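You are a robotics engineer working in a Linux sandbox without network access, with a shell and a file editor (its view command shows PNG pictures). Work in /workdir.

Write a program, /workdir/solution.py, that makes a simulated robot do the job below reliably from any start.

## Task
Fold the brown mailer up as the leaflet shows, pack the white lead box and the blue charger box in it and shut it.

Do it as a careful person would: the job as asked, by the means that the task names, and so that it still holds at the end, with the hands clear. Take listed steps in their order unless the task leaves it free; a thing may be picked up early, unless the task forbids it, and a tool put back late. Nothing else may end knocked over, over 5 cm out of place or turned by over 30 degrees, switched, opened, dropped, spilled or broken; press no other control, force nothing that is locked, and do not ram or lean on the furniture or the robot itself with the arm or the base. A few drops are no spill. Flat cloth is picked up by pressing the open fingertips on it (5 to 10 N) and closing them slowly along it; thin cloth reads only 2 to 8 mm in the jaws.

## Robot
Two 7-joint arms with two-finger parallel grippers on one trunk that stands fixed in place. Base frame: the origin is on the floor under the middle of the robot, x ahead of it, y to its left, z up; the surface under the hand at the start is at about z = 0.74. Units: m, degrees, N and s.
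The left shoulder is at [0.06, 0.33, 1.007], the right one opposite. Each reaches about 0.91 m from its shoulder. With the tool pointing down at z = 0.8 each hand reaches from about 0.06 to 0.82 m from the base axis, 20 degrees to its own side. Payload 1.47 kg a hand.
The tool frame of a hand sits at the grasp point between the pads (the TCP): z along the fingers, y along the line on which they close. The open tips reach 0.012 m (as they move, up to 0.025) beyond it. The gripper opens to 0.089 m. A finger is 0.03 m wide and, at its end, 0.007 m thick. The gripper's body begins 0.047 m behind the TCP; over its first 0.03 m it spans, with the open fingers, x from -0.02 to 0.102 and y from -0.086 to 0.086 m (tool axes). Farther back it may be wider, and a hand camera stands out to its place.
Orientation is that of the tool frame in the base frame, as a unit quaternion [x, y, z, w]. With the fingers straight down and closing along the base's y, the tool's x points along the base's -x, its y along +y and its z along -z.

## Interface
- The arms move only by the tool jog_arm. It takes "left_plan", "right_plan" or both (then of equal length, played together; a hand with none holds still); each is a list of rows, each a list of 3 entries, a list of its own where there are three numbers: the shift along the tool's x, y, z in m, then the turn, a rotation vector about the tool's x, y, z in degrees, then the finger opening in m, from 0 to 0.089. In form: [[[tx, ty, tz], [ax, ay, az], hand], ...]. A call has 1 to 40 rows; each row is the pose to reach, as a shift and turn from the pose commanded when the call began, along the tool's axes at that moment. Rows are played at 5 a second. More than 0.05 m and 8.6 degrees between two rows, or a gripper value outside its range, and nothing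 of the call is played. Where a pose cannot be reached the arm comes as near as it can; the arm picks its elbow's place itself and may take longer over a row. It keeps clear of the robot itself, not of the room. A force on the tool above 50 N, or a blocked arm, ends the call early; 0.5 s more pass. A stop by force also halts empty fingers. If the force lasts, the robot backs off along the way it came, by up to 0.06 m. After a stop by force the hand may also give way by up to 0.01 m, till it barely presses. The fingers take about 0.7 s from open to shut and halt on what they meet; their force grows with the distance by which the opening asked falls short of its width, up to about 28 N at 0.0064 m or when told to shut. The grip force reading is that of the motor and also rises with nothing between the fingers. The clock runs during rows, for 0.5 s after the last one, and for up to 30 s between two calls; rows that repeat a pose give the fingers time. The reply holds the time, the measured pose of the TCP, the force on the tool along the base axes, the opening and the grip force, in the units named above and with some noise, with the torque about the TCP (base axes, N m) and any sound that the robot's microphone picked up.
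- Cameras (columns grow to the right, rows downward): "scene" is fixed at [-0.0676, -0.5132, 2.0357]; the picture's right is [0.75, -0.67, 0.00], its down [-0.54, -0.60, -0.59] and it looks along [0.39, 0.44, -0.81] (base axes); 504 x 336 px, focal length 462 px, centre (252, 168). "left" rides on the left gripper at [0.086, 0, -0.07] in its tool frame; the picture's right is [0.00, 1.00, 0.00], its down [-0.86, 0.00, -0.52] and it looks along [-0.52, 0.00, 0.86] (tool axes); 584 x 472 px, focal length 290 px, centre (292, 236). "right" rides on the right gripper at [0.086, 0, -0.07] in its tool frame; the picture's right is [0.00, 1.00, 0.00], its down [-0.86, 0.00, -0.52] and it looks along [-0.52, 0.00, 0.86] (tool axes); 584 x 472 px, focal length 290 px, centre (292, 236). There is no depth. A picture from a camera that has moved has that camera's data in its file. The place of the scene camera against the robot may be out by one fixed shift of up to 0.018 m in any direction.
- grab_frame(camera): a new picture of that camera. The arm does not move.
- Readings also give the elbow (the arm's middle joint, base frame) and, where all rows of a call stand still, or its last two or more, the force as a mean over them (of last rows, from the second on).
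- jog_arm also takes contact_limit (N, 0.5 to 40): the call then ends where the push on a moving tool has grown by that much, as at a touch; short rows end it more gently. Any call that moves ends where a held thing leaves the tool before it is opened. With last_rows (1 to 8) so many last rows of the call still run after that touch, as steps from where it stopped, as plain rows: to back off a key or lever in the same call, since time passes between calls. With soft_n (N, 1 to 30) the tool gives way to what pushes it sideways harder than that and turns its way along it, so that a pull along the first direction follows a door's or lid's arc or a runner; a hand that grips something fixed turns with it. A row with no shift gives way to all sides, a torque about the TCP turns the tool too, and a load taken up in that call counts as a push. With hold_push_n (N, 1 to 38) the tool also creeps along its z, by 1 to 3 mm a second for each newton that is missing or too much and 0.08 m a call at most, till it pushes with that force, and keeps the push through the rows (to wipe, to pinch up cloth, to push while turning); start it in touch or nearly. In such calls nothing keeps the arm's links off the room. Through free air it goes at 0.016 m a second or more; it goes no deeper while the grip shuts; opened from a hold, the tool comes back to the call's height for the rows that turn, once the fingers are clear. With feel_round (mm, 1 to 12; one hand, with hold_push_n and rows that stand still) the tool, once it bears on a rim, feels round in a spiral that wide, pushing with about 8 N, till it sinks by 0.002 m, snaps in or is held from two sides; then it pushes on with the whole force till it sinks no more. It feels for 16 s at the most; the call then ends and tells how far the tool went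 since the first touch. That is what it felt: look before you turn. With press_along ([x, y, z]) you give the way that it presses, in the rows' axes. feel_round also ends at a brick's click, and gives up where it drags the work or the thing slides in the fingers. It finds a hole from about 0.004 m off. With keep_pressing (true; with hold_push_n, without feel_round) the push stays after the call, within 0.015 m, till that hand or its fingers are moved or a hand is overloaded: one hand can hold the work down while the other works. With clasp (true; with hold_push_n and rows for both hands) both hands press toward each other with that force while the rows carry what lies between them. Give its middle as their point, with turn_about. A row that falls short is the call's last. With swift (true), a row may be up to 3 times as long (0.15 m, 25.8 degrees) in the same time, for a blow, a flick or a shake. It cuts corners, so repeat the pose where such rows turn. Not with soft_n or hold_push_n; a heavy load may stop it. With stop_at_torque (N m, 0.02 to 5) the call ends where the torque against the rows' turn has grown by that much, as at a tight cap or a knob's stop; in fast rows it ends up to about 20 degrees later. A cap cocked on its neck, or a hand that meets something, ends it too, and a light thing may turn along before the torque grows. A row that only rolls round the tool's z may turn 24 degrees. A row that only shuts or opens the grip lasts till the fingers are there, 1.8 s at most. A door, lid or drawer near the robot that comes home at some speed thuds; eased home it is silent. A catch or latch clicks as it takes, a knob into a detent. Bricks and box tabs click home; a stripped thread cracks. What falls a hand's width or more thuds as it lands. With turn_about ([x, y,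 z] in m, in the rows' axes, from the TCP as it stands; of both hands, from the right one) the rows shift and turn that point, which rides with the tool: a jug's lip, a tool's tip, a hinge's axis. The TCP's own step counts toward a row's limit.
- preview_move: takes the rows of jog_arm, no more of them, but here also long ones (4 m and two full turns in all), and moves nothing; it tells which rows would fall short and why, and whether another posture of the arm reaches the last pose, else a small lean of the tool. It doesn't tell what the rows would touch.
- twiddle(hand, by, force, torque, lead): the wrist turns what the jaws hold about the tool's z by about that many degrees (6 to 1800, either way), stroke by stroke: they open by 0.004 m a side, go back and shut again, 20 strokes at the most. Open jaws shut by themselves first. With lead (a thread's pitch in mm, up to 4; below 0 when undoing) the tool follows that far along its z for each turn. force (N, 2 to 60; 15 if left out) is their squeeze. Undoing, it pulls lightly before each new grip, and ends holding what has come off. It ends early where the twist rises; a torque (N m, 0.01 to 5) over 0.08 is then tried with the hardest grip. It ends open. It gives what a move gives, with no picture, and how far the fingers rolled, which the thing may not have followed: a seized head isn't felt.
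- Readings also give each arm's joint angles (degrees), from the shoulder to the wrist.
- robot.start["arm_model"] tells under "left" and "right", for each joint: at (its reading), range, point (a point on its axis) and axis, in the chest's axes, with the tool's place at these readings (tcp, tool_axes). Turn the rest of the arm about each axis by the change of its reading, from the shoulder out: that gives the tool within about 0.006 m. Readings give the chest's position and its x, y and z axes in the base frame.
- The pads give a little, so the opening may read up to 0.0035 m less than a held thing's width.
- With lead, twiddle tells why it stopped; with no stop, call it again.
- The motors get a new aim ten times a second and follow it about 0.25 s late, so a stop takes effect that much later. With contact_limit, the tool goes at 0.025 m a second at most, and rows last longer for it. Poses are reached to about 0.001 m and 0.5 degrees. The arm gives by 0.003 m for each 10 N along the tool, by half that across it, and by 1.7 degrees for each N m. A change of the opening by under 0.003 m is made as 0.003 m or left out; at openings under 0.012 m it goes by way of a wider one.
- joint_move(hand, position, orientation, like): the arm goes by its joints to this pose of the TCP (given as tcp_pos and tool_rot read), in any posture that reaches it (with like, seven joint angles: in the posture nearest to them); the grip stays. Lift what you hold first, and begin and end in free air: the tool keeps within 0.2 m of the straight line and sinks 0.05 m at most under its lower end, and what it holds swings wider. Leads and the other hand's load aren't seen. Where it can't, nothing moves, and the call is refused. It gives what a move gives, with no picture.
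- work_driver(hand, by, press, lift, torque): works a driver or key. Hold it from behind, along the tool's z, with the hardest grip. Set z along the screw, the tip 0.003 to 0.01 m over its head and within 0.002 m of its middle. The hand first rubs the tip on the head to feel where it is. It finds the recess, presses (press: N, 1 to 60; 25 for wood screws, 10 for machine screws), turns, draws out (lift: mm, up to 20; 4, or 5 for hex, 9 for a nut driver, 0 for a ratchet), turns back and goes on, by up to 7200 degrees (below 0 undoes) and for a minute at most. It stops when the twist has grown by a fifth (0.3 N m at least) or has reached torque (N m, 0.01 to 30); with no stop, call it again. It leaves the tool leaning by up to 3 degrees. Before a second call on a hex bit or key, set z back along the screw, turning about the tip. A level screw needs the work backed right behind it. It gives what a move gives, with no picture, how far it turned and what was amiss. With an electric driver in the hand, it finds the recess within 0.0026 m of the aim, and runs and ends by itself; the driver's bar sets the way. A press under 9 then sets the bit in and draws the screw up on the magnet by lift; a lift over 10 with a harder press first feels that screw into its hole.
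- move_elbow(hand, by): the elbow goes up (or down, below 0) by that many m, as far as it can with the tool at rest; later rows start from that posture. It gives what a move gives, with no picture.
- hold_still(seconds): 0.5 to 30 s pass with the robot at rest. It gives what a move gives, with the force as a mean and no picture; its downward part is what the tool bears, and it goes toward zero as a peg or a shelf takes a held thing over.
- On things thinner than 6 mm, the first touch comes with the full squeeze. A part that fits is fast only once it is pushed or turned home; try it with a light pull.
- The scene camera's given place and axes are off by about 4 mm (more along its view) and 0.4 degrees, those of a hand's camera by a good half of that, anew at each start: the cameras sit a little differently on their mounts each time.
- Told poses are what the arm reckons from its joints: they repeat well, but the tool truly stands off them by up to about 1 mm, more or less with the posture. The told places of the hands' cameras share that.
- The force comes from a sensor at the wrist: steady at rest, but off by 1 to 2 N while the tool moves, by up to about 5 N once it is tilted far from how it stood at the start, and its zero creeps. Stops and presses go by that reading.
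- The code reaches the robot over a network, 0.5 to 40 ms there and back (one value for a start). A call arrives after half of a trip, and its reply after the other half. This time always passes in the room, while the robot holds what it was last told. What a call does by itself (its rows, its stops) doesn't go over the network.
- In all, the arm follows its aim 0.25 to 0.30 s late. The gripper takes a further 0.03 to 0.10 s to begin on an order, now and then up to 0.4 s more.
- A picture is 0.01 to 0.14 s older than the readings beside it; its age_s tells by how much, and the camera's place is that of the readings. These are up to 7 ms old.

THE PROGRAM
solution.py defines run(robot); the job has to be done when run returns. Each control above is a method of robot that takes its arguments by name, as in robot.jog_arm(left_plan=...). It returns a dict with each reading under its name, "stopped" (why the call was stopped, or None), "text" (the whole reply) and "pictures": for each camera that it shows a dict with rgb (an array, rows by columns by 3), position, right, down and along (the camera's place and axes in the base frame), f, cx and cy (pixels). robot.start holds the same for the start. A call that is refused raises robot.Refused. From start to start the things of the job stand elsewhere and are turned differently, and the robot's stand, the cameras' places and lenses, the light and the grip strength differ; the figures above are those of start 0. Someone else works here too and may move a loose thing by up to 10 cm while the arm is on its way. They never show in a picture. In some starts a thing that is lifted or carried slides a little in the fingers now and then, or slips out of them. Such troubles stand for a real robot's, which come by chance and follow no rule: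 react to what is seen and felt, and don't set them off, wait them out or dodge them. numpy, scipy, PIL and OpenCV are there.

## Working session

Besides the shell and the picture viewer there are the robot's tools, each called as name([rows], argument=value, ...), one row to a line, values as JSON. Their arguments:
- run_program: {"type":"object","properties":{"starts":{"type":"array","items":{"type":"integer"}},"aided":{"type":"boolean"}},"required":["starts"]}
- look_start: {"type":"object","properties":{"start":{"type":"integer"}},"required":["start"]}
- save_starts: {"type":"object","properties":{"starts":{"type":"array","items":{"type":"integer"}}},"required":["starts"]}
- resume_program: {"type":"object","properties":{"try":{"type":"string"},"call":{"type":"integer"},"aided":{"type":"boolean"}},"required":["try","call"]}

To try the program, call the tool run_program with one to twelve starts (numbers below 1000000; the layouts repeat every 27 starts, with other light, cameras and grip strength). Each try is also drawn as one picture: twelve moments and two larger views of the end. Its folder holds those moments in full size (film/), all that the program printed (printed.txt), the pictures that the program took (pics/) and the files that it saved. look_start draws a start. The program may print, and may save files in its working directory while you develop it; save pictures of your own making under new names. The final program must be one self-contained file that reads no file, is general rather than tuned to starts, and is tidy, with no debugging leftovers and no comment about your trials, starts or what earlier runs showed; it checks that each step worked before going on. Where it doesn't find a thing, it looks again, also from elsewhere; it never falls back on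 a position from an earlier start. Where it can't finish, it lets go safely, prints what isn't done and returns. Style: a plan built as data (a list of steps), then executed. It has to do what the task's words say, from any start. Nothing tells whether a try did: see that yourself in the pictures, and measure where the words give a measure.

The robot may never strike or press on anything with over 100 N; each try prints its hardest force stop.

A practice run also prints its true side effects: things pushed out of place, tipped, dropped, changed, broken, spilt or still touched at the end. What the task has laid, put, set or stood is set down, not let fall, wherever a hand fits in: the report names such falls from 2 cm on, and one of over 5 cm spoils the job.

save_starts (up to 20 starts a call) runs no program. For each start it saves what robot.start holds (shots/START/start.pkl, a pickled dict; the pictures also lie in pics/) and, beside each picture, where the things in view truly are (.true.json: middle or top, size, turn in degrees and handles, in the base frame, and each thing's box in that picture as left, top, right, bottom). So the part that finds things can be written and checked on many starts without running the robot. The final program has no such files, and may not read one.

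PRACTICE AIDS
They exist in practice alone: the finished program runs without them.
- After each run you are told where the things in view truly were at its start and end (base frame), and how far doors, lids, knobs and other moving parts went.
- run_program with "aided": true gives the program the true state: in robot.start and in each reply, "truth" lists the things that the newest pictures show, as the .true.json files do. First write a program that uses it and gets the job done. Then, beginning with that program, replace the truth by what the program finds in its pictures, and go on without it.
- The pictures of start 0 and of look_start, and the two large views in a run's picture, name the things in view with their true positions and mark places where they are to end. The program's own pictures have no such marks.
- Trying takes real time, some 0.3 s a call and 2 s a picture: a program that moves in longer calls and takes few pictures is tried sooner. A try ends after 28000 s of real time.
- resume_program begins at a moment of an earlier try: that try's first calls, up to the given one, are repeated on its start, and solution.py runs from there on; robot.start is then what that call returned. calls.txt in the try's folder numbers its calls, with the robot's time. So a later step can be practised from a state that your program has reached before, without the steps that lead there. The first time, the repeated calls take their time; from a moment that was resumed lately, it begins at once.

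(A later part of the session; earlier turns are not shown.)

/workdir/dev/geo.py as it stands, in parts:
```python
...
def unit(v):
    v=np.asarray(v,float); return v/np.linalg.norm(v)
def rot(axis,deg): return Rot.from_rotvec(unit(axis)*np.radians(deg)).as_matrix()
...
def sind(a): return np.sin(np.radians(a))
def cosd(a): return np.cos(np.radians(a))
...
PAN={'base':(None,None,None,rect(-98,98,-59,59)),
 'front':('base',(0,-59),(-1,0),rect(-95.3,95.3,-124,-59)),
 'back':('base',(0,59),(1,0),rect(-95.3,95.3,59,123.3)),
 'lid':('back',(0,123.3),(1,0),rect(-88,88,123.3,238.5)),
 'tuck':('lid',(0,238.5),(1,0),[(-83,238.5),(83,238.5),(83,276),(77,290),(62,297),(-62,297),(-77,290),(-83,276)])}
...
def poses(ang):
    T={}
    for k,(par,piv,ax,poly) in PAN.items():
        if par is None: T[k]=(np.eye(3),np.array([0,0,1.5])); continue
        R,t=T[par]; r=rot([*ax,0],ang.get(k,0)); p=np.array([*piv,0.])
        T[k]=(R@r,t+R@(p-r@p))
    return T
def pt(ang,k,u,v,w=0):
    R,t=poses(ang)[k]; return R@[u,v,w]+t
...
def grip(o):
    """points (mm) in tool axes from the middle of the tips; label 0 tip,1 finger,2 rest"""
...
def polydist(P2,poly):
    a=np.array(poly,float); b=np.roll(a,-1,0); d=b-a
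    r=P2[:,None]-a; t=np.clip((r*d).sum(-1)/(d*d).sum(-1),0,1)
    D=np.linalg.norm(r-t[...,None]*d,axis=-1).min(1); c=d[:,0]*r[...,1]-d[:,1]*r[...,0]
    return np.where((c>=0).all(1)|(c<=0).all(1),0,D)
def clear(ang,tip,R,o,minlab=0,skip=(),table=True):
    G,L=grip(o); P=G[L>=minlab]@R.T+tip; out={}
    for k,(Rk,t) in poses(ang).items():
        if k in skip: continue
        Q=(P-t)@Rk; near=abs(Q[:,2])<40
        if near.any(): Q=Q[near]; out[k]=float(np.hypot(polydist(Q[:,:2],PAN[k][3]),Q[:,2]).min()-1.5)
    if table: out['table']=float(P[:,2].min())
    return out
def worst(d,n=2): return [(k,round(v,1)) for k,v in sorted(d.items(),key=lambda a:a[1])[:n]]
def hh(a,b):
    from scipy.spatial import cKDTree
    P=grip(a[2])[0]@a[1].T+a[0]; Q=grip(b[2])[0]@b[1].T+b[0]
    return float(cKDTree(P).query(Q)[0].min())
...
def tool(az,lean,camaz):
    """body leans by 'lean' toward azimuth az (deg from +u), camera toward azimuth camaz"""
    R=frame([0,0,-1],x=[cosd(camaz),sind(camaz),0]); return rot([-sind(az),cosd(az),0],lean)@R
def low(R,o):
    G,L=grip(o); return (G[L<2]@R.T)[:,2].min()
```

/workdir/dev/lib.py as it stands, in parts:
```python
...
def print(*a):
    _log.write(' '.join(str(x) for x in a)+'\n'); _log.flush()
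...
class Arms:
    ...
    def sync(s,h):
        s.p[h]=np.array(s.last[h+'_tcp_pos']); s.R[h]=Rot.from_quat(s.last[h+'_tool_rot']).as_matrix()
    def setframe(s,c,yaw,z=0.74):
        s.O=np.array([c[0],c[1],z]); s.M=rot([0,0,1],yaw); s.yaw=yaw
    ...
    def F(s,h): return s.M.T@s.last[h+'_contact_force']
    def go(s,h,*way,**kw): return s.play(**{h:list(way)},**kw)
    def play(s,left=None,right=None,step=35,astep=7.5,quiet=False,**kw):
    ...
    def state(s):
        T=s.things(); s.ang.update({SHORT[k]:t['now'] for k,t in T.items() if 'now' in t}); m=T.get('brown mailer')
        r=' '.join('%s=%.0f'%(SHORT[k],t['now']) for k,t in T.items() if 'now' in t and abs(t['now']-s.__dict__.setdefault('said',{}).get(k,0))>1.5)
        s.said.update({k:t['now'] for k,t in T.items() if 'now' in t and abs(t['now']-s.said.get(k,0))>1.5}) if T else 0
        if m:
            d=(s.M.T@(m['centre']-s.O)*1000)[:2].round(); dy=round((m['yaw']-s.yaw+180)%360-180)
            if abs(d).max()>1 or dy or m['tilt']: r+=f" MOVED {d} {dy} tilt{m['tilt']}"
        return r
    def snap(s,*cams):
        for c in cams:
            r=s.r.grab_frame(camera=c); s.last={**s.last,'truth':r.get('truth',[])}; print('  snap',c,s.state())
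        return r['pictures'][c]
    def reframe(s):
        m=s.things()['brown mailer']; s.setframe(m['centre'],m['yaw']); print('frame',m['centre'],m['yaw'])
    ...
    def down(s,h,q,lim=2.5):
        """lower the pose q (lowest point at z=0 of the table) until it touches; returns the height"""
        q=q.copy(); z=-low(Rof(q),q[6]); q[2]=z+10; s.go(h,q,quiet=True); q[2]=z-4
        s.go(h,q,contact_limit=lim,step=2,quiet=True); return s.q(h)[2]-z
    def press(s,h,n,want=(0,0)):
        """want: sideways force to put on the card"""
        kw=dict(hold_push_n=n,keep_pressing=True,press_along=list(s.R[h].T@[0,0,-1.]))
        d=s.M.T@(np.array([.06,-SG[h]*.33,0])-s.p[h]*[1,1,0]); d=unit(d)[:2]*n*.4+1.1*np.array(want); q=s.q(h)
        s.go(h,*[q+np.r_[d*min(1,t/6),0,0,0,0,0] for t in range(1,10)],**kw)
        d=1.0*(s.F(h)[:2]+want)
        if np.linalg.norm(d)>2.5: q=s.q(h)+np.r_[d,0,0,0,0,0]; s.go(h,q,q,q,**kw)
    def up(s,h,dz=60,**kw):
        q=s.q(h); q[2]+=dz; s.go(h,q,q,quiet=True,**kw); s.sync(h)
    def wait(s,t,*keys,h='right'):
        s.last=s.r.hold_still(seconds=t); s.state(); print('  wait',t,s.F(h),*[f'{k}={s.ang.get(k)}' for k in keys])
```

```bash
cd /workdir; cat > dev/paths.py <<'E'
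from geo import *
def Rof(q): return tool(np.degrees(np.arctan2(q[4],q[3])),np.hypot(q[3],q[4]),q[5])
def P(p,out=0,back=0,cam=270,o=0,off=(0,0,0)):
    q=np.array([*p,out,back,cam,o],float); q[:3]-=Rof(q)@np.asarray(off,float); return q
def mir(h,q):
    if h=='right': return q
    q=np.array(q,float); q[...,0]*=-1; q[...,3]*=-1; q[...,5]=540-q[...,5]; return q
def sh(q,u=0,v=0,z=0): return q+[u,v,z,0,0,0,0]
def rest(q,z=0):
    """lowest finger corner at height z"""
    q=q.copy(); q[2]=z-low(Rof(q),q[6]); return q
def touch(ang,k,q,side=-1,gap=0):
    R,t=poses(ang)[k]; G,L=grip(q[6]); G=G[L<2]@Rof(q).T
    Q=(G+q[:3]-t)@R; m=polydist(Q[:,:2],PAN[k][3])<1.
    if not m.any(): return q
    d=(Q[m,2]*side).min()-1.5-gap
    return q-np.r_[R[:,2]*side*d,0,0,0,0]
def front(b,od=2,below=14):
    if b<75: return rest(P((25,-59-(65-od)*cosd(b),0),out=20,off=(-15,0,0)),max(-5,65*sind(b)-below))
    q=rest(P((25+(b-75)*.4,-59-55*cosd(b),0),out=20,off=(-15,0,0)),53*sind(b)); return touch({'front':b},'front',q)
def back(b,od=5,below=12):
    r=166-od if b<=90 else 166-od-(b-90)*.1
    return rest(P((108,59+r*cosd(b),0),out=33,back=-11.4*max(0,cosd(b)),cam=270-19*max(0,cosd(b)),off=(15,0,0)),max(0,166*sind(b)-below*np.interp(b,[90,140],[1,1.3])))
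def ear(k,a,wall=80):
    s=1 if k=='bearR' else -1; ang={'front':wall,'back':wall,k:a}
    t=np.clip((a-70)/80,0,1)
    q=P(pt(ang,k,95.3+np.interp(a,[0,90,150],[36,38,44]),s*(59+22),-8),out=55-8*t,back=-s*18*t,cam=180+s*15*t); q[2]=np.interp(a,[0,90,150],[24,26,24])
    return touch(ang,k,q)
if __name__=='__main__':
    np.set_printoptions(precision=0,suppress=True)
    def show(n,ang,q,hq,ml=2):
        print(n,q,worst(clear(ang,q[:3],Rof(q),q[6],ml),2),'F',worst(clear(ang,q[:3],Rof(q),q[6],0),2),'| H',worst(clear(ang,hq[:3],Rof(hq),hq[6],0,('base','table') if abs(hq[0])<98 else ('innerL','topL','outerL'),False),2),'hh %.0f'%hh((q[:3],Rof(q),q[6]),(hq[:3],Rof(hq),hq[6])))
    h=mir('left',rest(P((10,35,0),out=25,back=10,cam=150),3))
    for b in (0,40,80,110,133): show(b,{'front':b},front(b),h)
    h=mir('left',rest(P((45,0,0),out=20,cam=180),3))
    for b in (0,40,70): show(b,{'front':80,'back':b-6,'lid':10*(b>0)},back(b),h)
    h=mir('left',rest(P((205,0,0),out=10,cam=0,o=70),3))
    for b in (40,90,110,125,138): show(b,{'front':80,'back':b-4,'lid':6},back(b),h)
    h=mir('left',rest(P((50,0,0),out=20,cam=180),3))
    h=mir('left',rest(P((40,-5,0),out=20,cam=270),3))
    for k in ('bearR','fearR'):
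        for a in (-20,0,30,60,90,120,150,165): show((k,a),{'front':80,'back':80,'bearR':90,k:max(a,0)},ear(k,a),h)
E
cd dev; python3 paths.py
```

```text
0 [  25. -137.   -3.   20.    0.  270.    0.] [('front', 26.6), ('table', 29.6)] F [('table', -5.0), ('front', -1.3)] | H [('back', 13.4), ('bearL', 50.4)] hh 103
40 [  25. -122.   30.   20.    0.  270.    0.] [('front', 17.6), ('fearR', 25.5)] F [('front', -1.4), ('fearR', 25.5)] | H [('back', 13.4), ('bearL', 50.4)] hh 101
80 [ 27. -87.  54.  20.   0. 270.   0.] [('front', 19.5), ('fearR', 28.2)] F [('front', 0.1), ('fearR', 28.2)] | H [('back', 13.4), ('bearL', 50.4)] hh 81
110 [ 39. -58.  53.  20.   0. 270.   0.] [('front', 22.5), ('fearR', 31.0)] F [('front', 0.0), ('fearR', 31.0)] | H [('back', 13.4), ('front', 35.7)] hh 64
133 [ 48. -39.  43.  20.   0. 270.   0.] [('front', 27.5), ('fearR', 34.7)] F [('front', 0.0), ('fearR', 29.9)] | H [('back', 13.4), ('front', 29.3)] hh 55
0 [113. 234.   3.  33. -11. 251.   0.] [('table', 22.6), ('wingR', 47.5)] F [('table', 0.0), ('wingR', 13.7)] | H [('front', 17.5), ('fearL', 23.0)] hh 151
40 [112. 197.  98.  33.  -9. 255.   0.] [('wingR', 21.1), ('lid', 38.1)] F [('wingR', -1.4), ('lid', 14.1)] | H [('front', 17.5), ('fearL', 23.0)] hh 135
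70 [110. 129. 147.  33.  -4. 264.   0.] [('tuck', 21.0), ('wingR', 24.1)] F [('wingR', -1.5), ('lid', 13.6)] | H [('front', 17.5), ('fearL', 23.0)] hh 131
40 [112. 197.  98.  33.  -9. 255.   0.] [('wingR', 21.7), ('lid', 38.9)] F [('wingR', -1.5), ('lid', 13.9)] | H [('fearL', 42.2), ('bearL', 44.4)] hh 307
90 [108.  74. 157.  33.  -0. 270.   0.] [('tuck', 19.6), ('wingR', 24.3)] F [('wingR', -0.5), ('lid', 13.5)] | H [('bearL', 41.7), ('fearL', 42.2)] hh 276
110 [108.  20. 146.  33.  -0. 270.   0.] [('wingR', 22.0), ('tuck', 32.9)] F [('wingR', -1.5), ('lid', 13.5)] | H [('wingL', 19.7), ('bearL', 40.2)] hh 271
125 [108. -16. 125.  33.  -0. 270.   0.] [('wingR', 19.6), ('lid', 35.7)] F [('wingR', -1.4), ('lid', 13.5)] | H [('wingL', 19.2), ('bearL', 39.5)] hh 269
138 [108. -42.  99.  33.  -0. 270.   0.] [('wingR', 17.0), ('lid', 38.1)] F [('wingR', -1.2), ('lid', 13.5)] | H [('wingL', 33.2), ('bearL', 38.6)] hh 269
('bearR', -20) [120.  99.  21.  55.  -0. 180.   0.] [('wingR', -1.3), ('bearR', 11.0)] F [('wingR', -1.3), ('table', 8.7)] | H [('wingL', 21.7), ('lid', 21.9)] hh 160
('bearR', 0) [131.  82.  22.  55.  -0. 180.   0.] [('wingR', 1.7), ('bearR', 6.9)] F [('bearR', 0.0), ('wingR', 1.7)] | H [('wingL', 21.7), ('lid', 21.9)] hh 160
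('bearR', 30) [134.  57.  24.  55.  -0. 180.   0.] [('wingR', 14.1), ('bearR', 14.9)] F [('bearR', -0.0), ('outerR', 8.4)] | H [('wingL', 21.7), ('lid', 21.9)] hh 152
('bearR', 60) [125.  37.  25.  55.  -0. 180.   0.] [('bearR', 25.6), ('wingR', 32.3)] F [('bearR', 0.0), ('outerR', 9.6)] | H [('wingL', 21.7), ('lid', 21.9)] hh 138
('bearR', 90) [106.  25.  26.  53.  -4. 184.   0.] [('wingR', 17.3), ('bearR', 32.7)] F [('bearR', -0.0), ('outerR', 10.4)] | H [('wingL', 21.7), ('lid', 21.9)] hh 118
('bearR', 120) [ 84.  23.  25.  50. -11. 189.   0.] [('wingR', 13.1), ('fearR', 28.6)] F [('bearR', 0.0), ('base', 9.6)] | H [('wingL', 21.7), ('lid', 21.9)] hh 97
('bearR', 150) [ 61.  35.  24.  47. -18. 195.   0.] [('wingR', 4.7), ('lid', 13.5)] F [('bearR', -0.0), ('wingR', 4.7)] | H [('wingL', 21.7), ('lid', 21.9)] hh 81
('bearR', 165) [ 56.  41.  24.  47. -18. 195.   0.] [('wingR', -1.4), ('lid', 5.8)] F [('wingR', -1.4), ('bearR', -0.0)] | H [('wingL', 21.7), ('lid', 21.9)] hh 79
('fearR', -20) [120. -99.  21.  55.   0. 180.   0.] [('fearR', 11.0), ('table', 32.8)] F [('table', 8.7), ('fearR', 11.0)] | H [('wingL', 21.7), ('lid', 21.9)] hh 154
('fearR', 0) [131. -82.  22.  55.   0. 180.   0.] [('fearR', 6.9), ('outerR', 32.7)] F [('fearR', 0.0), ('table', 9.8)] | H [('wingL', 21.7), ('lid', 21.9)] hh 155
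('fearR', 30) [134. -57.  24.  55.   0. 180.   0.] [('fearR', 14.9), ('innerR', 32.5)] F [('fearR', 0.0), ('outerR', 8.4)] | H [('wingL', 21.7), ('lid', 21.9)] hh 149
('fearR', 60) [125. -37.  25.  55.   0. 180.   0.] [('fearR', 25.6), ('topR', 33.7)] F [('fearR', 0.0), ('outerR', 9.6)] | H [('wingL', 21.7), ('lid', 21.9)] hh 136
('fearR', 90) [106. -25.  26.  53.   4. 176.   0.] [('fearR', 32.7), ('outerR', 34.7)] F [('fearR', -0.0), ('outerR', 10.4)] | H [('wingL', 21.7), ('lid', 21.9)] hh 117
('fearR', 120) [ 84. -23.  25.  50.  11. 171.   0.] [('bearR', 14.0), ('fearR', 28.8)] F [('fearR', -0.0), ('base', 9.6)] | H [('wingL', 21.7), ('lid', 21.9)] hh 96
('fearR', 150) [ 61. -35.  24.  47.  18. 165.   0.] [('bearR', -0.9), ('front', 15.0)] F [('bearR', -0.9), ('fearR', -0.0)] | H [('wingL', 21.7), ('lid', 21.9)] hh 78
('fearR', 165) [ 56. -41.  24.  47.  18. 165.   0.] [('bearR', -1.4), ('front', 9.6)] F [('bearR', -1.4), ('fearR', -0.0)] | H [('wingL', 21.7), ('lid', 21.9)] hh 76
```

```bash
cd /workdir/dev; cat > p2.py <<'E'
from paths import *
import itertools
np.set_printoptions(precision=0,suppress=True)
hq=mir('left',rest(P((40,-5,0),out=20,cam=270),3))
def pose(k,a,out,back,cam,wall=80,l=40,z=22):
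    s=1 if k=='bearR' else -1; ang={'front':wall,'back':wall,k:a}
    q=P(pt(ang,k,95.3+l,s*(59+22),-8),out=out,back=back,cam=cam); q[2]=z
    return touch(ang,k,q)
for a in (-15,0,30,60,90,120,150,165):
    res=[]
    for out,back,cam in itertools.product((0,20,35,50,62),(-40,-25,-10,5,20),(180,210,240,270)):
        if np.hypot(out,back)>66: continue
        q=pose('bearR',a,out,back,cam); c=99
        for w in (77,88):
            ang={'front':80,'back':w,'bearR':max(a,0)}
            d=clear(ang,q[:3],Rof(q),0,2); c=min(c,*d.values())
        res.append((round(c),out,back,cam))
    print(a,sorted(res)[::-1][:9])
E
time python3 p2.py
```

```text
-15 [(21, 50, 20, 240), (19, 50, 20, 180), (15, 62, 5, 210), (15, 50, 20, 270), (15, 50, 5, 240), (13, 62, 5, 180), (13, 35, 20, 180), (12, 50, -10, 240), (11, 35, 20, 270)]
0 [(16, 50, 20, 240), (14, 50, 20, 270), (13, 62, 5, 210), (13, 62, 5, 180), (11, 62, -10, 180), (11, 50, 5, 240), (10, 62, 20, 210), (10, 62, 20, 180), (9, 50, 5, 270)]
30 [(19, 50, 5, 210), (18, 62, 5, 180), (16, 50, -10, 210), (15, 62, -10, 180), (15, 50, 20, 240), (15, 50, 5, 240), (15, 50, -10, 270), (14, 62, 5, 210), (14, 50, 5, 270)]
60 [(24, 50, -10, 180), (23, 50, -25, 180), (18, 50, -10, 210), (16, 50, 20, 210), (16, 50, 5, 210), (16, 50, -10, 270), (16, 50, -10, 240), (16, 35, -25, 180), (15, 62, 5, 210)]
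90 [(20, 35, -25, 240), (18, 35, -25, 270), (17, 50, -10, 180), (16, 50, -10, 270), (16, 35, -25, 210), (16, 35, -25, 180), (16, 20, -25, 180), (15, 50, -25, 180), (14, 62, 5, 180)]
120 [(20, 35, -25, 240), (15, 20, -25, 210), (14, 35, -25, 210), (14, 20, -25, 270), (14, 20, -25, 240), (13, 62, 5, 180), (13, 62, -10, 180), (13, 50, -25, 210), (13, 50, -25, 180)]
150 [(20, 0, -40, 270), (17, 20, -40, 270), (15, 35, -25, 240), (14, 20, -25, 240), (14, 0, -25, 270), (11, 20, -25, 270), (10, 35, -40, 270), (9, 20, -40, 240), (9, 0, -25, 180)]
165 [(13, 0, -40, 270), (12, 20, -25, 240), (11, 0, -40, 180), (10, 20, -40, 270), (10, 20, -40, 180), (10, 0, -25, 270), (9, 35, -25, 240), (8, 35, -40, 270), (6, 35, -40, 180)]
real	0m12.036s
user	0m11.335s
sys	0m0.883s
```

```bash
cd /workdir/dev; python3 - <<'E'
s=open('paths.py').read()
a=s.index("def ear("); b=s.index("if __name__")
s=s[:a]+'''def ear(k,a,wall=80):
    s=1 if k=='bearR' else -1; ang={'front':wall,'back':wall,k:a}; A=[0,30,60,90,120,150,165]
    if s>0: o=[np.interp(a,A,x) for x in ([50,50,47,35,30,20,10],[20,7,-11,-25,-27,-32,-38],[240,233,230,240,240,250,260])]
    else: o=[10,0,270]
    q=P(pt(ang,k,95.3+np.interp(a,[0,90,150],[38,36,42]),s*(59+22),-8),*o); q[2]=22
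    return touch(ang,k,q)
def side(b,od=4,below=7):
    """shut fingers at the edge of the flap, b degrees round the outer crease"""
    r=137-od-np.interp(b,[0,25,90],[0,2,3])
    return P((98+r*cosd(b)+6,-3,max(.3,137*sind(b)-below)),0,-8*min(1,b/30))
def over(t,r=37):
    """pressing the inner wall over the ears, t = fold of the wall top"""
    return P((98-r*sind(t)+1.5*cosd(t)+6,-3,67+r*cosd(t)+1.5*sind(t)),0,-8)
def roll(a,r=30):
    """straddling: a = fold of the inner wall"""
    lead=91-r*cosd(a)-1.5*sind(a); z=67-r*sind(a)+1.5*cosd(a); trail=100
    return P(((lead+trail)/2,-3,z),0,-8,o=trail-lead)
'''
open('paths.py','w').write(s)
E
cat > p3.py <<'E'
from paths import *
import itertools
np.set_printoptions(precision=0,suppress=True)
W=[roll(0),roll(30),ear('bearR',160),ear('fearR',160)]
W=[(q[:3],Rof(q),q[6]) for q in W]
res=[]
for u,v,out,back,cam in itertools.product((35,50,65),(-20,0),(0,10,20),(0,-10),(0,-30,-60,-90)):
    hq=mir('left',rest(P((u,v,0),out,back,cam),3)); c=99
    for w in (77,89):
        ang={'front':w,'back':w,'bearL':90,'fearL':90}
        c=min(c,*clear(ang,hq[:3],Rof(hq),0,0,('base',),False).values())
    if c<3: continue
    g=[round(hh(w,(hq[:3],Rof(hq),0))) for w in W]
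    res.append((min(c*2.5,*g),round(c),g,u,v,out,back,cam))
for r in sorted(res)[::-1][:10]: print(r)
for k in ('bearR','fearR'):
    print([ (a,worst(clear({'front':80,'back':80,'bearR':90,k:max(a,0)},q[:3],Rof(q),0,2),1)) for a in (-15,0,30,45,60,75,90,120,150,165) for q in [ear(k,a)]])
E
time python3 p3.py
```

```text
(21.303427792155247, 9, [30, 31, 52, 46], 35, 0, 20, 0, 0)
(21.001357204508206, 8, [26, 26, 45, 40], 50, 0, 10, 0, 0)
(14.517006666896501, 6, [19, 23, 38, 34], 65, 0, 0, 0, 0)
(13.88264071478817, 6, [21, 21, 33, 30], 35, 0, 10, 0, -30)
(13.397710489654223, 5, [17, 19, 26, 25], 50, 0, 0, -10, -60)
(11, 9, [11, 12, 31, 26], 35, 0, 10, 0, 0)
(10.64545424702916, 4, [18, 19, 24, 32], 50, 0, 0, 0, -30)
(10.539695468835944, 4, [23, 22, 22, 23], 35, 0, 10, -10, -60)
(7, 8, [7, 10, 12, 19], 35, 0, 0, 0, -30)
(5, 9, [5, 8, 24, 20], 50, 0, 0, 0, 0)
[(-15, [('bearR', 21.3)]), (0, [('bearR', 16.2)]), (30, [('wingR', 13.8)]), (45, [('wingR', 12.8)]), (60, [('wingR', 18.8)]), (75, [('bearR', 19.2)]), (90, [('bearR', 19.4)]), (120, [('front', 19.2)]), (150, [('front', 13.3)]), (165, [('front', 8.6)])]
[(-15, [('fearR', 10.4)]), (0, [('fearR', -0.0)]), (30, [('fearR', 0.6)]), (45, [('fearR', 1.1)]), (60, [('fearR', 2.6)]), (75, [('fearR', 3.4)]), (90, [('fearR', 0.2)]), (120, [('fearR', 5.0)]), (150, [('fearR', 8.0)]), (165, [('fearR', 9.3)])]
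real	0m2.500s
user	0m2.544s
sys	0m0.144s
```

```bash
cd /workdir/dev; python3 - <<'E'
s=open('paths.py').read()
s=s.replace("*o); q[2]=22","*o); q[2]=22 if s>0 else 32")
a=s.index("def side("); b=s.index("def roll(")
s=s[:a]+'''def side(b,od=4,below=14):
    """shut fingers at the edge of the flap, b degrees round the outer crease"""
    r=137-od-np.interp(b,[0,25,90],[0,1.5,2])
    return rest(P((98+r*cosd(b),-3,0),10*cosd(b)*0,-8*min(1,b/30),180,off=(15,0,0)),max(0,137*sind(b)-below))
def over(t):
    """pressing the inner wall over the ears, t = fold of the wall top"""
    ang={'outerR':91,'topR':t}; r=np.interp(t,[0,90],[48,30])
    q=P(pt(ang,'innerR',170.5+r,-3,-1.5),0,-8,180+90*min(1,t/70)); q[0]+=np.interp(t,[0,70,90],[15,6,6])
    return touch(ang,'innerR',q)
'''+s[b:]
open('paths.py','w').write(s)
s=open('lib.py').read()
s=s.replace("from geo import *","from geo import *\nfrom paths import *")
s+='''    def mv(s,h,*way,**kw): return s.go(h,*[mir(h,q) for q in way],**kw)
    def me(s,h,meas=False): return mir(h,s.q(h,meas))
    def show(s): s.state(); print('   ANG',' '.join('%s=%.0f'%i for i in s.ang.items() if abs(i[1])>.5))
'''
open('lib.py','w').write(s)
E
cat > steps.py <<'E'
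from lib import *
def frame_(A):
    A.reframe(); A.O[2]=.74
def drag(A,c1,yaw1,n=12):
    frame_(A); c0=A.O[:2].copy(); y0=A.yaw
    Q={h:mir(h,P((135,0,0),cam=180)) for h in H}
    A.play(**{h:[sh(Q[h],z=40),sh(Q[h],z=10)] for h in H},quiet=True)
    Q={h:sh(Q[h],z=-2) for h in H}
    A.play(**{h:[Q[h]] for h in H},step=2,quiet=True)
    W={h:[] for h in H}; O,M=A.O,A.M; c1=np.array(c1)
    for t in np.linspace(0,1,n+1)[1:]:
        d=M.T@np.r_[(c1-c0)*t,0]*1000; a=(yaw1-y0)*t; Rz=rot([0,0,1],a)
        for h in H: q=Q[h]; W[h].append(np.r_[Rz@q[:3]+d,(Rz@[*q[3:5],0])[:2],q[5]+a,0])
    A.play(**W,quiet=True); A.setframe(c1,yaw1)
    A.play(**{h:[sh(A.q(h),z=50)] for h in H},quiet=True); frame_(A)
def hold(A,h,q,n=30,want=(0,0),via=110):
    c=A.me(h); A.mv(h,sh(c,z=max(0,via-c[2])),rest(q,via),rest(q,30),quiet=True); z=A.down(h,mir(h,q)); A.press(h,n,want); frame_(A)
def goto(A,h,q,via=110):
    c=A.me(h); A.mv(h,sh(c,z=max(0,via-c[2])),sh(q,z=max(0,via-q[2])),quiet=True)
def push(A,h,d,n): return dict(hold_push_n=n,press_along=list(A.R[h].T@A.M@np.array(d,float)))
def front_wall(A):
    h='right'; hold(A,'left',P((0,35,0),25,10,150),want=(0,-4))
    q=front(0,-10,5); goto(A,h,q,60); z=A.down(h,q); print('floor',z)
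    A.mv(h,rest(q,z+.3),quiet=True); A.mv(h,rest(front(0,10,5),z+.3),contact_limit=3,step=2); e=A.me(h)-front(0,0,5); print('edge',e[:3])
    A.mv(h,*[front(0,0,5)+e]*4,*[sh(front(b,0,0),z=-5)*[1,1,1,1,1,1,1]+e+[0,0,0,0,0,0,0] for b in range(3,29,3)],**push(A,h,(0,1,0),9)); A.wait(2,'front')
    c=A.me(h); A.mv(h,sh(c,v=-22),quiet=True); A.sync(h); A.wait(.5,'front'); frame_(A)
    A.mv(h,rest(q,z+1),quiet=True); A.mv(h,rest(front(0,12,5),z+1),contact_limit=3,step=2)
    A.mv(h,*[front(b,4) for b in range(12,75,6)],*[front(b) for b in (80,90,100,110,120,127,134)]); A.wait(5,'front')
    A.mv(h,*[front(b) for b in (120,100,80)],sh(front(80),v=-25),quiet=True); A.wait(.5,'front')
def back_wall(A):
    h='right'; A.up('left',100); hold(A,'left',P((40,0,0),20,0,180))
    q=back(0,-10); goto(A,h,q); z=A.down(h,q); print('floor',z)
    A.mv(h,rest(q,z+.3),quiet=True); A.mv(h,rest(back(0,10),z+.3),contact_limit=2,step=2); e=A.me(h)-back(0,0); print('edge',e[:3])
    A.mv(h,back(0,5)+e,*[back(b,5,0)+e for b in range(2,25,2)],step=4.5); A.wait(2,'back','lid')
    A.mv(h,sh(A.me(h),v=30),rest(q,z+1),quiet=True); A.wait(.5,'back','lid')
    A.mv(h,back(4,4)+e*[1,1,0,0,0,0,0],*[back(b,4) for b in range(8,77,4)]); A.wait(2,'back','lid')
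    A.mv(h,*[back(b,0) for b in range(72,20,-8)],quiet=True); A.wait(.5,'back','lid')
    A.up('left',100); hold(A,'left',P((205,0,0),10,0,0,70),20)
    A.mv(h,*[back(b,2) for b in range(28,139,5)]); A.wait(5,'back','lid')
    A.mv(h,*[back(b,2) for b in range(133,60,-8)],sh(back(65),u=30,v=20),quiet=True); A.wait(.5,'back','lid')
BASE=P((40,0,0),18,0,0)
def ears(A,h,amax=155):
    for k in ('bearR','fearR'):
        n=k[:-1]+h[0].upper(); q=ear(k,-15)
        if k=='bearR': goto(A,h,sh(q,u=70),150); A.mv(h,sh(q,u=70),q,quiet=True)
        else: goto(A,h,q); A.mv(h,q,quiet=True)
        A.mv(h,*[ear(k,a) for a in np.linspace(0,amax,17)]); A.wait(5,n,'front','back',h=h)
        A.mv(h,*[ear(k,a) for a in np.linspace(amax,70,8)],sh(ear(k,70),u=15),quiet=True); A.wait(.5,n,'front','back',h=h)
E
cat > ex.py <<'E'
from steps import *
def run(robot):
    A=Arms(robot); A.snap('scene'); frame_(A)
    front_wall(A); back_wall(A)
    A.up('left',100); hold(A,'left',BASE); A.snap('scene')
    ears(A,'right')
E
```

```text
(no output)
```

resume_program(try="014_start0", call=8, aided=true)

```text
start 0: the program ran to its end; ended at 175 s after 69 calls; force stops 0; side effects: mailer is still touched; picture: runs/023_start0/film.png
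truly, at the start (base frame, m): brown mailer middle [0.494, 0.072, 0.741], turned -79.0 degrees; white lead box middle [0.563, 0.469, 0.749], turned 119.0 degrees; brown mailer inside top [0.498, 0.073, 0.743], turned -79.0 degrees; blue charger box middle [0.595, -0.254, 0.751], turned 138.0 degrees; brown mailer left inner wall middle [0.455, 0.27, 0.741], turned to 0.0 degrees (shut 90.0, open 0.0); brown mailer left wall top middle [0.461, 0.236, 0.741], turned to 0.0 degrees (shut 90.0, open 0.0); brown mailer left outer wall middle [0.468, 0.2, 0.741], turned to -0.0 degrees (shut 90.0, open 0.0); brown mailer left back ear middle [0.559, 0.208, 0.741], turned to 0.0 degrees (shut 90.0, open 0.0); brown mailer left front ear middle [0.382, 0.173, 0.741], turned to -0.0 degrees (shut 90.0, open 0.0); brown mailer left lid wing middle [0.651, 0.216, 0.741], turned to 0.0 degrees (shut 90.0, open 0.0); brown mailer back wall middle [0.584, 0.09, 0.741], turned to -0.0 degrees (shut 90.0, open 0.0); brown mailer front wall middle [0.404, 0.054, 0.741], turned to 0.0 degrees (shut 90.0, open 0.0); brown mailer lid middle [0.672, 0.107, 0.741], turned to -0.0 degrees (shut 90.0, open 0.0); brown mailer tuck flap middle [0.756, 0.124, 0.741], turned to -0.0 degrees (shut 90.0, open 0.0); brown mailer right back ear middle [0.606, -0.03, 0.741], turned to 0.0 degrees (shut 90.0, open 0.0); brown mailer right outer wall middle [0.519, -0.057, 0.741], turned to -0.0 degrees (shut 90.0, open 0.0)
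truly, at the end (base frame, m): brown mailer middle [0.449, 0.014, 0.741], turned -86.0 degrees; white lead box middle [0.563, 0.469, 0.749], turned 119.0 degrees; brown mailer inside top [0.453, 0.014, 0.743], turned -86.0 degrees; blue charger box middle [0.595, -0.254, 0.751], turned 138.0 degrees; brown mailer right front ear middle [0.411, -0.085, 0.78], turned to 86.6 degrees (shut 90.0, open 0.0); brown mailer right outer wall middle [0.458, -0.117, 0.741], turned to -0.0 degrees (shut 90.0, open 0.0); brown mailer right wall top middle [0.46, -0.153, 0.742], turned to 0.1 degrees (shut 90.0, open 0.0); brown mailer front wall middle [0.379, 0.01, 0.772], turned to 70.2 degrees (shut 90.0, open 0.0); brown mailer right inner wall middle [0.462, -0.188, 0.742], turned to -0.0 degrees (shut 90.0, open 0.0); brown mailer left outer wall middle [0.441, 0.145, 0.742], turned to 0.0 degrees (shut 90.0, open 0.0); brown mailer left front ear middle [0.372, 0.131, 0.771], turned to 0.0 degrees (shut 90.0, open 0.0); brown mailer back wall middle [0.541, 0.02, 0.741], turned to 0.0 degrees (shut 90.0, open 0.0); brown mailer left back ear middle [0.532, 0.141, 0.742], turned to 0.0 degrees (shut 90.0, open 0.0); brown mailer left wall top middle [0.439, 0.181, 0.742], turned to -0.0 degrees (shut 90.0, open 0.0); brown mailer right back ear middle [0.547, -0.101, 0.742], turned to 0.0 degrees (shut 90.0, open 0.0); brown mailer left inner wall middle [0.436, 0.216, 0.742], turned to 0.0 degrees (shut 90.0, open 0.0)
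truly, parts that move: brown mailer left inner wall turns from 90 (shut) to 0 (open) degrees: 0 at the start, 0 to 0 on the way, 0 at the end; brown mailer left wall top turns from 90 (shut) to 0 (open) degrees: 0 at the start, 0 to 0.1 on the way, -0 at the end; brown mailer left outer wall turns from 90 (shut) to 0 (open) degrees: -0 at the start, -0 to -0 on the way, 0 at the end; brown mailer left back ear turns from 90 (shut) to 0 (open) degrees: 0 at the start, 0 to 0 on the way, 0 at the end; brown mailer left front ear turns from 90 (shut) to 0 (open) degrees: -0 at the start, -0 to -0 on the way, 0 at the end; brown mailer left lid wing turns from 90 (shut) to 0 (open) degrees: 0 at the start, -0.1 to 0 on the way, -0.1 at the end; brown mailer back wall turns from 90 (shut) to 0 (open) degrees: -0 at the start, -0 to -0 on the way, 0 at the end; brown mailer front wall turns from 90 (shut) to 0 (open) degrees: 0 at the start, 0 to 132.5 on the way, 70.2 at the end
```

```bash
cd /workdir; dev/L | cut -c1-190
```

```text
/workdir/runs/023_start0/
  snap scene  MOVED [-14. 456.] 3 tilt0
frame [0.456, 0.014, 0.742] -87.0
t24  l[ 0.1 34.8  7.6] e[ 6.8 13.2 -1.3] F[ 7.1  7.5 30. ] o0   
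t26  l[ 0.2 34.9  7.3] e[-7.  -3.4 -0.3] F[-4.9  0.8 32.4] o0   
frame [0.456, 0.014, 0.741] -87.0
floor -4.000000000000028
t39  r[  25.2 -139.2   -1.9] e[  0.2 -10.2  -0.2] F[ 0.5 -0.4  0.4] o0 |l F[-4.  1. 30.] touch  
edge [ 0.2 -0.2  1.1]
t42  r[  25.1 -133.4   25.8] e[-0.1 -1.3 -1.8] F[ 1.2 -8.  -0.8] o0 |l F[-4.  2. 30.]   front=24
  wait 2 [ 1.1 -7.7 -0.6] front=24.6
  wait 0.5 [ 0.4 -0.1  0.5] front=8.2
frame [0.456, 0.014, 0.741] -87.0
t50  r[  24.1 -138.6   -1.1] e[ -0.9 -11.6  -0.1] F[ 0.5 -0.5  0.6] o0 |l F[-4.  1. 30.] touch  
t54  r[ 47.1 -39.4  42.4] e[-1.5 -1.1 -0.3] F[-1.  -3.2  1.8] o0 |l F[-4.  2. 30.]   front=132
  wait 5 [-0.6 -2.8  1.6] front=132.5
  wait 0.5 [ 0.4 -0.3  0.4] front=76.5
t70  l[-39.7   1.1   8.1] e[ 7.2  9.3 -0.5] F[ 5.7  2.8 30.2] o0    MOVED [-0. -4.] 1 tilt0
t72  l[-39.6   1.2   7.9] e[-5.5 -2.7 -0.2] F[-3.6 -1.9 31.4] o0    MOVED [-0. -4.] 1 tilt0
frame [0.452, 0.014, 0.741] -86.0
floor -0.24238382463957286
t81  r[113.7 238.6   3.2] e[ 0.8  9.4 -0.3] F[ 1.1 -0.1  0.7] o0 |l F[-3. -1. 29.] touch  
edge [ 0.8 -0.6 -0.2]
t87  r[113.3 218.7  70.6] e[-0.  -1.1 -0.1] F[ 0.4 -0.6  0.4] o0 |l F[-3. -1. 29.]   
  wait 2 [ 0.5 -0.6  0.4] back=0.0 lid=0.2
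  wait 0.5 [ 0.4 -0.7  0.8] back=0.0 lid=0.2
t96  r[110.2 112.6 151.6] e[ 1.  -0.6 -0.8] F[ 0.5 -0.8  0.9] o0 |l F[-3. -2. 30.]    MOVED [-0. -1.] -1 tilt0
  wait 2 [ 0.4 -0.5  0.8] back=0.0 lid=0.1
  wait 0.5 [ 0.4 -0.9  0.7] back=0.0 lid=0.1
t114  l[-205.1    0.1    4.4] e[ 2.9  6.7 -1.5] F[ 4.4  0.8 20.7] o72    MOVED [-0. -3.] 0 tilt0
t115  l[-205.1    0.1    4.4] e[-4.4 -0.8 -0. ] F[-3.4 -0.4 20. ] o72    MOVED [-0. -3.] 0 tilt0
frame [0.449, 0.014, 0.742] -86.0
t120  r[108.2 -45.4  97.5] e[ 0.2 -1.1 -1.4] F[ 0.4 -0.6  0.7] o0 |l F[-3. -0. 20.]   
  wait 5 [ 0.3 -0.5  0.6] back=-0.0 lid=0.1
  wait 0.5 [ 0.5 -0.6  0.7] back=-0.0 lid=0.1
t131  l[-204.8   -2.2   70.2] e[  0.   -5.3 -34.3] F[-0.5  0.3  0.2] o69 touch ['stopped in row 3 (left hand): the held thing left the tool; the commanded pose is now the measured one'] 
t138  l[-40.1   0.1   7.4] e[ 7.3  9.3 -0.6] F[ 5.6  0.8 30. ] o0   
t139  l[-40.    0.1   7.2] e[-5.5 -0.8 -0.2] F[-2.3 -0.6 31. ] o0   
frame [0.449, 0.014, 0.741] -86.0
  snap scene 
t148  r[62.6 33.8 22.4] e[-0.  -0.2 -0.4] F[ 0.2 -0.6  0.3] o0 |l F[-2.  0. 30.]   
  wait 5 [ 0.2 -0.7  0.4] bearR=0.0 front=76.4 back=0.0
  wait 0.5 [ 0.6 -0.9  0.7] bearR=0.0 front=76.4 back=0.0
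t166  r[ 63.5 -30.7  33.1] e[-0.7 -0.1 -0.3] F[0.9 0.3 0.8] o0 |l F[-2. -1. 31.]   fearR=149 front=70
  wait 5 [0.5 0.5 0.6] fearR=148.6 front=70.3 back=0.0
  wait 0.5 [0.  0.1 0.4] fearR=86.6 front=70.2 back=0.0
```

```bash
cd /workdir/dev; python3 - <<'E'
s=open('lib.py').read()
s=s.replace("d=unit(d)[:2]*n*.4+1.1*np.array(want)","d=unit(d)[:2]*n*.27+.6*np.array(want)").replace("d*min(1,t/6),0,0,0,0,0] for t in range(1,10)","d*np.clip((t-4)/4,0,1),0,0,0,0,0] for t in range(1,11)").replace("d=1.0*(s.F(h)[:2]+want)\n        if np.linalg.norm(d)>2.5","d=.55*(s.F(h)[:2]+want)\n        if np.linalg.norm(d)>1.7")
s=s.replace("q=s.q(h); q[2]+=dz; s.go(h,q,q,quiet=True,**kw); s.sync(h)","q=s.q(h); q[2]+=dz; s.go(h,q,q,quiet=True,**kw)\n        if s.stopped: s.go(h,q,q,quiet=True,**kw)\n        s.sync(h)")
open('lib.py','w').write(s)
s=open('steps.py').read()
s=s.replace("A.mv(h,back(0,5)+e,*[back(b,5,0)+e for b in range(2,25,2)],step=4.5); A.wait(2,'back','lid')","A.mv(h,*[back(0,0)+e]*5,*[back(b,0,0)+e for b in [.5,1,*np.arange(2,25,1.5)]],**push(A,h,(-.33,-.94,0),4.5)); A.wait(2,'back','lid')")
s=s.replace("A.mv(h,sh(A.me(h),v=30),rest(q,z+1),quiet=True)","A.mv(h,sh(A.me(h),v=30),quiet=True); A.sync(h); A.mv(h,rest(q,z+20),rest(q,z+1),quiet=True)")
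open('steps.py','w').write(s)
E
grep -n . ../runs/023_start0/calls.txt | sed -n 25,32p
cat > ex.py <<'E'
from steps import *
def run(robot):
    A=Arms(robot); A.snap('scene'); frame_(A)
    back_wall(A)
    A.up('left',100); hold(A,'left',BASE); A.snap('scene')
    ears(A,'right')
E
```

```text
25:25 49.8 s jog_arm
26:26 54.0 s jog_arm
27:27 59.5 s hold_still
28:28 61.0 s jog_arm
29:29 62.0 s hold_still
30:30 63.4 s jog_arm
31:31 65.7 s jog_arm
32:32 66.5 s jog_arm
```

resume_program(try="023_start0", call=29, aided=true)

```text
start 0: the program ran to its end; ended at 175 s after 50 calls; force stops 1, the hardest at 50 N; side effects: mailer is still touched; picture: runs/024_start0/film.png
truly, at the start (base frame, m): brown mailer middle [0.494, 0.072, 0.741], turned -79.0 degrees; white lead box middle [0.563, 0.469, 0.749], turned 119.0 degrees; brown mailer inside top [0.498, 0.073, 0.743], turned -79.0 degrees; blue charger box middle [0.595, -0.254, 0.751], turned 138.0 degrees; brown mailer left inner wall middle [0.455, 0.27, 0.741], turned to 0.0 degrees (shut 90.0, open 0.0); brown mailer left wall top middle [0.461, 0.236, 0.741], turned to 0.0 degrees (shut 90.0, open 0.0); brown mailer left outer wall middle [0.468, 0.2, 0.741], turned to -0.0 degrees (shut 90.0, open 0.0); brown mailer left back ear middle [0.559, 0.208, 0.741], turned to 0.0 degrees (shut 90.0, open 0.0); brown mailer left front ear middle [0.382, 0.173, 0.741], turned to -0.0 degrees (shut 90.0, open 0.0); brown mailer left lid wing middle [0.651, 0.216, 0.741], turned to 0.0 degrees (shut 90.0, open 0.0); brown mailer back wall middle [0.584, 0.09, 0.741], turned to -0.0 degrees (shut 90.0, open 0.0); brown mailer front wall middle [0.404, 0.054, 0.741], turned to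 0.0 degrees (shut 90.0, open 0.0); brown mailer lid middle [0.672, 0.107, 0.741], turned to -0.0 degrees (shut 90.0, open 0.0); brown mailer tuck flap middle [0.756, 0.124, 0.741], turned to -0.0 degrees (shut 90.0, open 0.0); brown mailer right back ear middle [0.606, -0.03, 0.741], turned to 0.0 degrees (shut 90.0, open 0.0); brown mailer right outer wall middle [0.519, -0.057, 0.741], turned to -0.0 degrees (shut 90.0, open 0.0)
truly, at the end (base frame, m): brown mailer middle [0.448, 0.016, 0.741], turned -87.0 degrees; white lead box middle [0.563, 0.469, 0.749], turned 119.0 degrees; brown mailer inside top [0.452, 0.016, 0.743], turned -87.0 degrees; blue charger box middle [0.595, -0.254, 0.751], turned 138.0 degrees; brown mailer right front ear middle [0.408, -0.083, 0.78], turned to 86.0 degrees (shut 90.0, open 0.0); brown mailer right outer wall middle [0.455, -0.115, 0.741], turned to -0.0 degrees (shut 90.0, open 0.0); brown mailer right wall top middle [0.456, -0.151, 0.742], turned to 0.1 degrees (shut 90.0, open 0.0); brown mailer front wall middle [0.378, 0.012, 0.772], turned to 70.6 degrees (shut 90.0, open 0.0); brown mailer right inner wall middle [0.458, -0.186, 0.742], turned to -0.0 degrees (shut 90.0, open 0.0); brown mailer left outer wall middle [0.441, 0.147, 0.742], turned to 0.0 degrees (shut 90.0, open 0.0); brown mailer left front ear middle [0.373, 0.134, 0.771], turned to 0.0 degrees (shut 90.0, open 0.0); brown mailer back wall middle [0.54, 0.021, 0.742], turned to 0.2 degrees (shut 90.0, open 0.0); brown mailer left back ear middle [0.532, 0.142, 0.742], turned to -0.0 degrees (shut 90.0, open 0.0); brown mailer left wall top middle [0.44, 0.183, 0.742], turned to -0.0 degrees (shut 90.0, open 0.0); brown mailer right back ear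 middle [0.544, -0.1, 0.742], turned to 0.0 degrees (shut 90.0, open 0.0); brown mailer left inner wall middle [0.438, 0.218, 0.741], turned to 0.0 degrees (shut 90.0, open 0.0)
truly, parts that move: brown mailer left inner wall turns from 90 (shut) to 0 (open) degrees: 0 at the start, 0 to 0 on the way, 0 at the end; brown mailer left wall top turns from 90 (shut) to 0 (open) degrees: 0 at the start, 0 to 0.1 on the way, -0 at the end; brown mailer left outer wall turns from 90 (shut) to 0 (open) degrees: -0 at the start, -0 to -0 on the way, 0 at the end; brown mailer left back ear turns from 90 (shut) to 0 (open) degrees: 0 at the start, 0 to 0 on the way, -0 at the end; brown mailer left front ear turns from 90 (shut) to 0 (open) degrees: -0 at the start, -0 to -0 on the way, 0 at the end; brown mailer left lid wing turns from 90 (shut) to 0 (open) degrees: 0 at the start, -0.1 to 0.1 on the way, 0.1 at the end; brown mailer back wall turns from 90 (shut) to 0 (open) degrees: -0 at the start, -0 to 0.4 on the way, 0.2 at the end; brown mailer front wall turns from 90 (shut) to 0 (open) degrees: 0 at the start, 0 to 132.5 on the way, 70.6 at the end
```

```bash
cd /workdir; dev/L | cut -c1-190
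```

```text
/workdir/runs/024_start0/
  snap scene front=76 MOVED [-14. 456.] 3 tilt0
frame [0.456, 0.014, 0.741] -87.0
t71  l[-39.7   0.3   7.9] e[ 4.7  6.3 -0.2] F[ 2.5 -2.1 30.4] o0    MOVED [-0. -4.] 1 tilt0
t72  l[-39.7   0.3   7.9] e[-1.3  1.1 -0. ] F[ 0.3 -0.4 29.9] o0    MOVED [-0. -4.] 1 tilt0
frame [0.452, 0.014, 0.741] -86.0
floor -0.41514683388264384
t81  r[113.9 238.5   3.9] e[1.1 9.3 0.6] F[ 0.6 -0.1  0.9] o0 |l F[ 0. -0. 30.] touch  
edge [ 1.1 -0.7  0.5]
t86  r[112.3 225.3  62. ] e[ -1.2   1.6 -10.8] F[ 0.4 -0.9  0.9] o0 |l F[-1. -1.  3.] touch ['stopped in row 23 (left hand): the force on the tool passed its limit at 50 N (the readings are 
  wait 2 [ 0.5 -0.8  0.7] back=0.4 lid=-0.7
  wait 0.5 [ 0.4 -0.8  0.9] back=0.4 lid=-0.7
t96  r[109.8 111.7 151.5] e[ 0.6 -1.4 -0.9] F[ 0.6 -0.4  0.7] o0 |l F[-1. -1.  4.]    MOVED [-2. -4.] -1 tilt0
  wait 2 [ 0.6 -0.5  0.8] back=0.3 lid=-0.4
  wait 0.5 [ 0.3 -0.9  0.7] back=0.3 lid=-0.4
t115  l[-203.8    0.3    4.8] e[ 2.   4.9 -1.2] F[ 3.2 -1.2 19.6] o72    MOVED [-2. -4.] -1 tilt0
t116  l[-203.9    0.1    4.7] e[-1.8  0.5 -0.1] F[ 0.6 -1.  20. ] o72    MOVED [-2. -4.] -1 tilt0
frame [0.448, 0.016, 0.742] -87.0
t121  r[109.7 -45.4  98.5] e[ 1.7 -1.1 -0.4] F[ 0.5 -0.6  0.6] o0 |l F[ 1. -1. 20.]   
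  wait 5 [ 0.5 -0.5  0.7] back=0.3 lid=-0.4
  wait 0.5 [ 0.5 -0.7  0.6] back=0.3 lid=-0.4
t132  l[-202.8   -5.2   70.1] e[ -1.1  -5.6 -34.7] F[-0.3  0.  -0.1] o69 touch ['stopped in row 3 (left hand): the held thing left the tool; the commanded pose is now the measured one'] 
t140  l[-40.1  -0.5   7.5] e[ 4.9  6.4 -0.6] F[ 2.2 -1.  28.8] o0   
frame [0.448, 0.016, 0.741] -87.0
  snap scene 
t149  r[63.4 34.  22.4] e[ 0.8  0.1 -0.4] F[ 0.2 -1.1  0.5] o0 |l F[ 1. -2. 30.]   
  wait 5 [ 0.6 -0.9  0.5] bearR=0.0 front=76.2 back=0.2
  wait 0.5 [ 0.4 -0.9  0.7] bearR=0.0 front=76.2 back=0.2
t166  r[ 66.1 -30.7  32.4] e[ 1.9 -0.1 -0.9] F[1.1 0.1 0.2] o0 |l F[ 1. -2. 29.]   fearR=148 front=71
  wait 5 [0.6 0.4 0.8] fearR=147.4 front=70.6 back=0.2
  wait 0.5 [-0.  -0.3  0.5] fearR=86.0 front=70.6 back=0.2
```

```bash
cd /workdir; sed -n 30,44p runs/024_start0/calls.txt | tr '\n' ';'; cat > dev/ex.py <<'E'
from steps import *
def run(robot):
    A=Arms(robot); A.snap('scene'); frame_(A); h='right'
    e=A.me(h)-back(0,0); print('edge',e[:3])
    A.mv(h,*[back(0,0)+e]*5,**push(A,h,(-.33,-.94,0),4.5))
    B=[0,1,*np.arange(2,27,1.5)]
    for i in range(0,len(B)-3,3):
        c=A.me(h)-back(B[i],0,0)
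        A.mv(h,*[back(b,0,0)+c for b in B[i+1:i+4]],**push(A,h,(-.33,-.94,0),4.5)); print(A.last['left_joint angles'],A.last['left_contact_force'],A.last['right_joint angles'])
E
```

```text
30 62.0 s grab_frame;31 63.4 s jog_arm;32 65.8 s jog_arm;33 66.5 s jog_arm;34 68.2 s jog_arm;35 70.7 s jog_arm;36 71.9 s jog_arm;37 75.1 s jog_arm;38 76.4 s jog_arm;39 78.5 s jog_arm;40 79.3 s jog_arm;41 81.4 s jog_arm;42 86.4 s jog_arm;43 88.9 s hold_still;44 89.7 s jog_arm;
```

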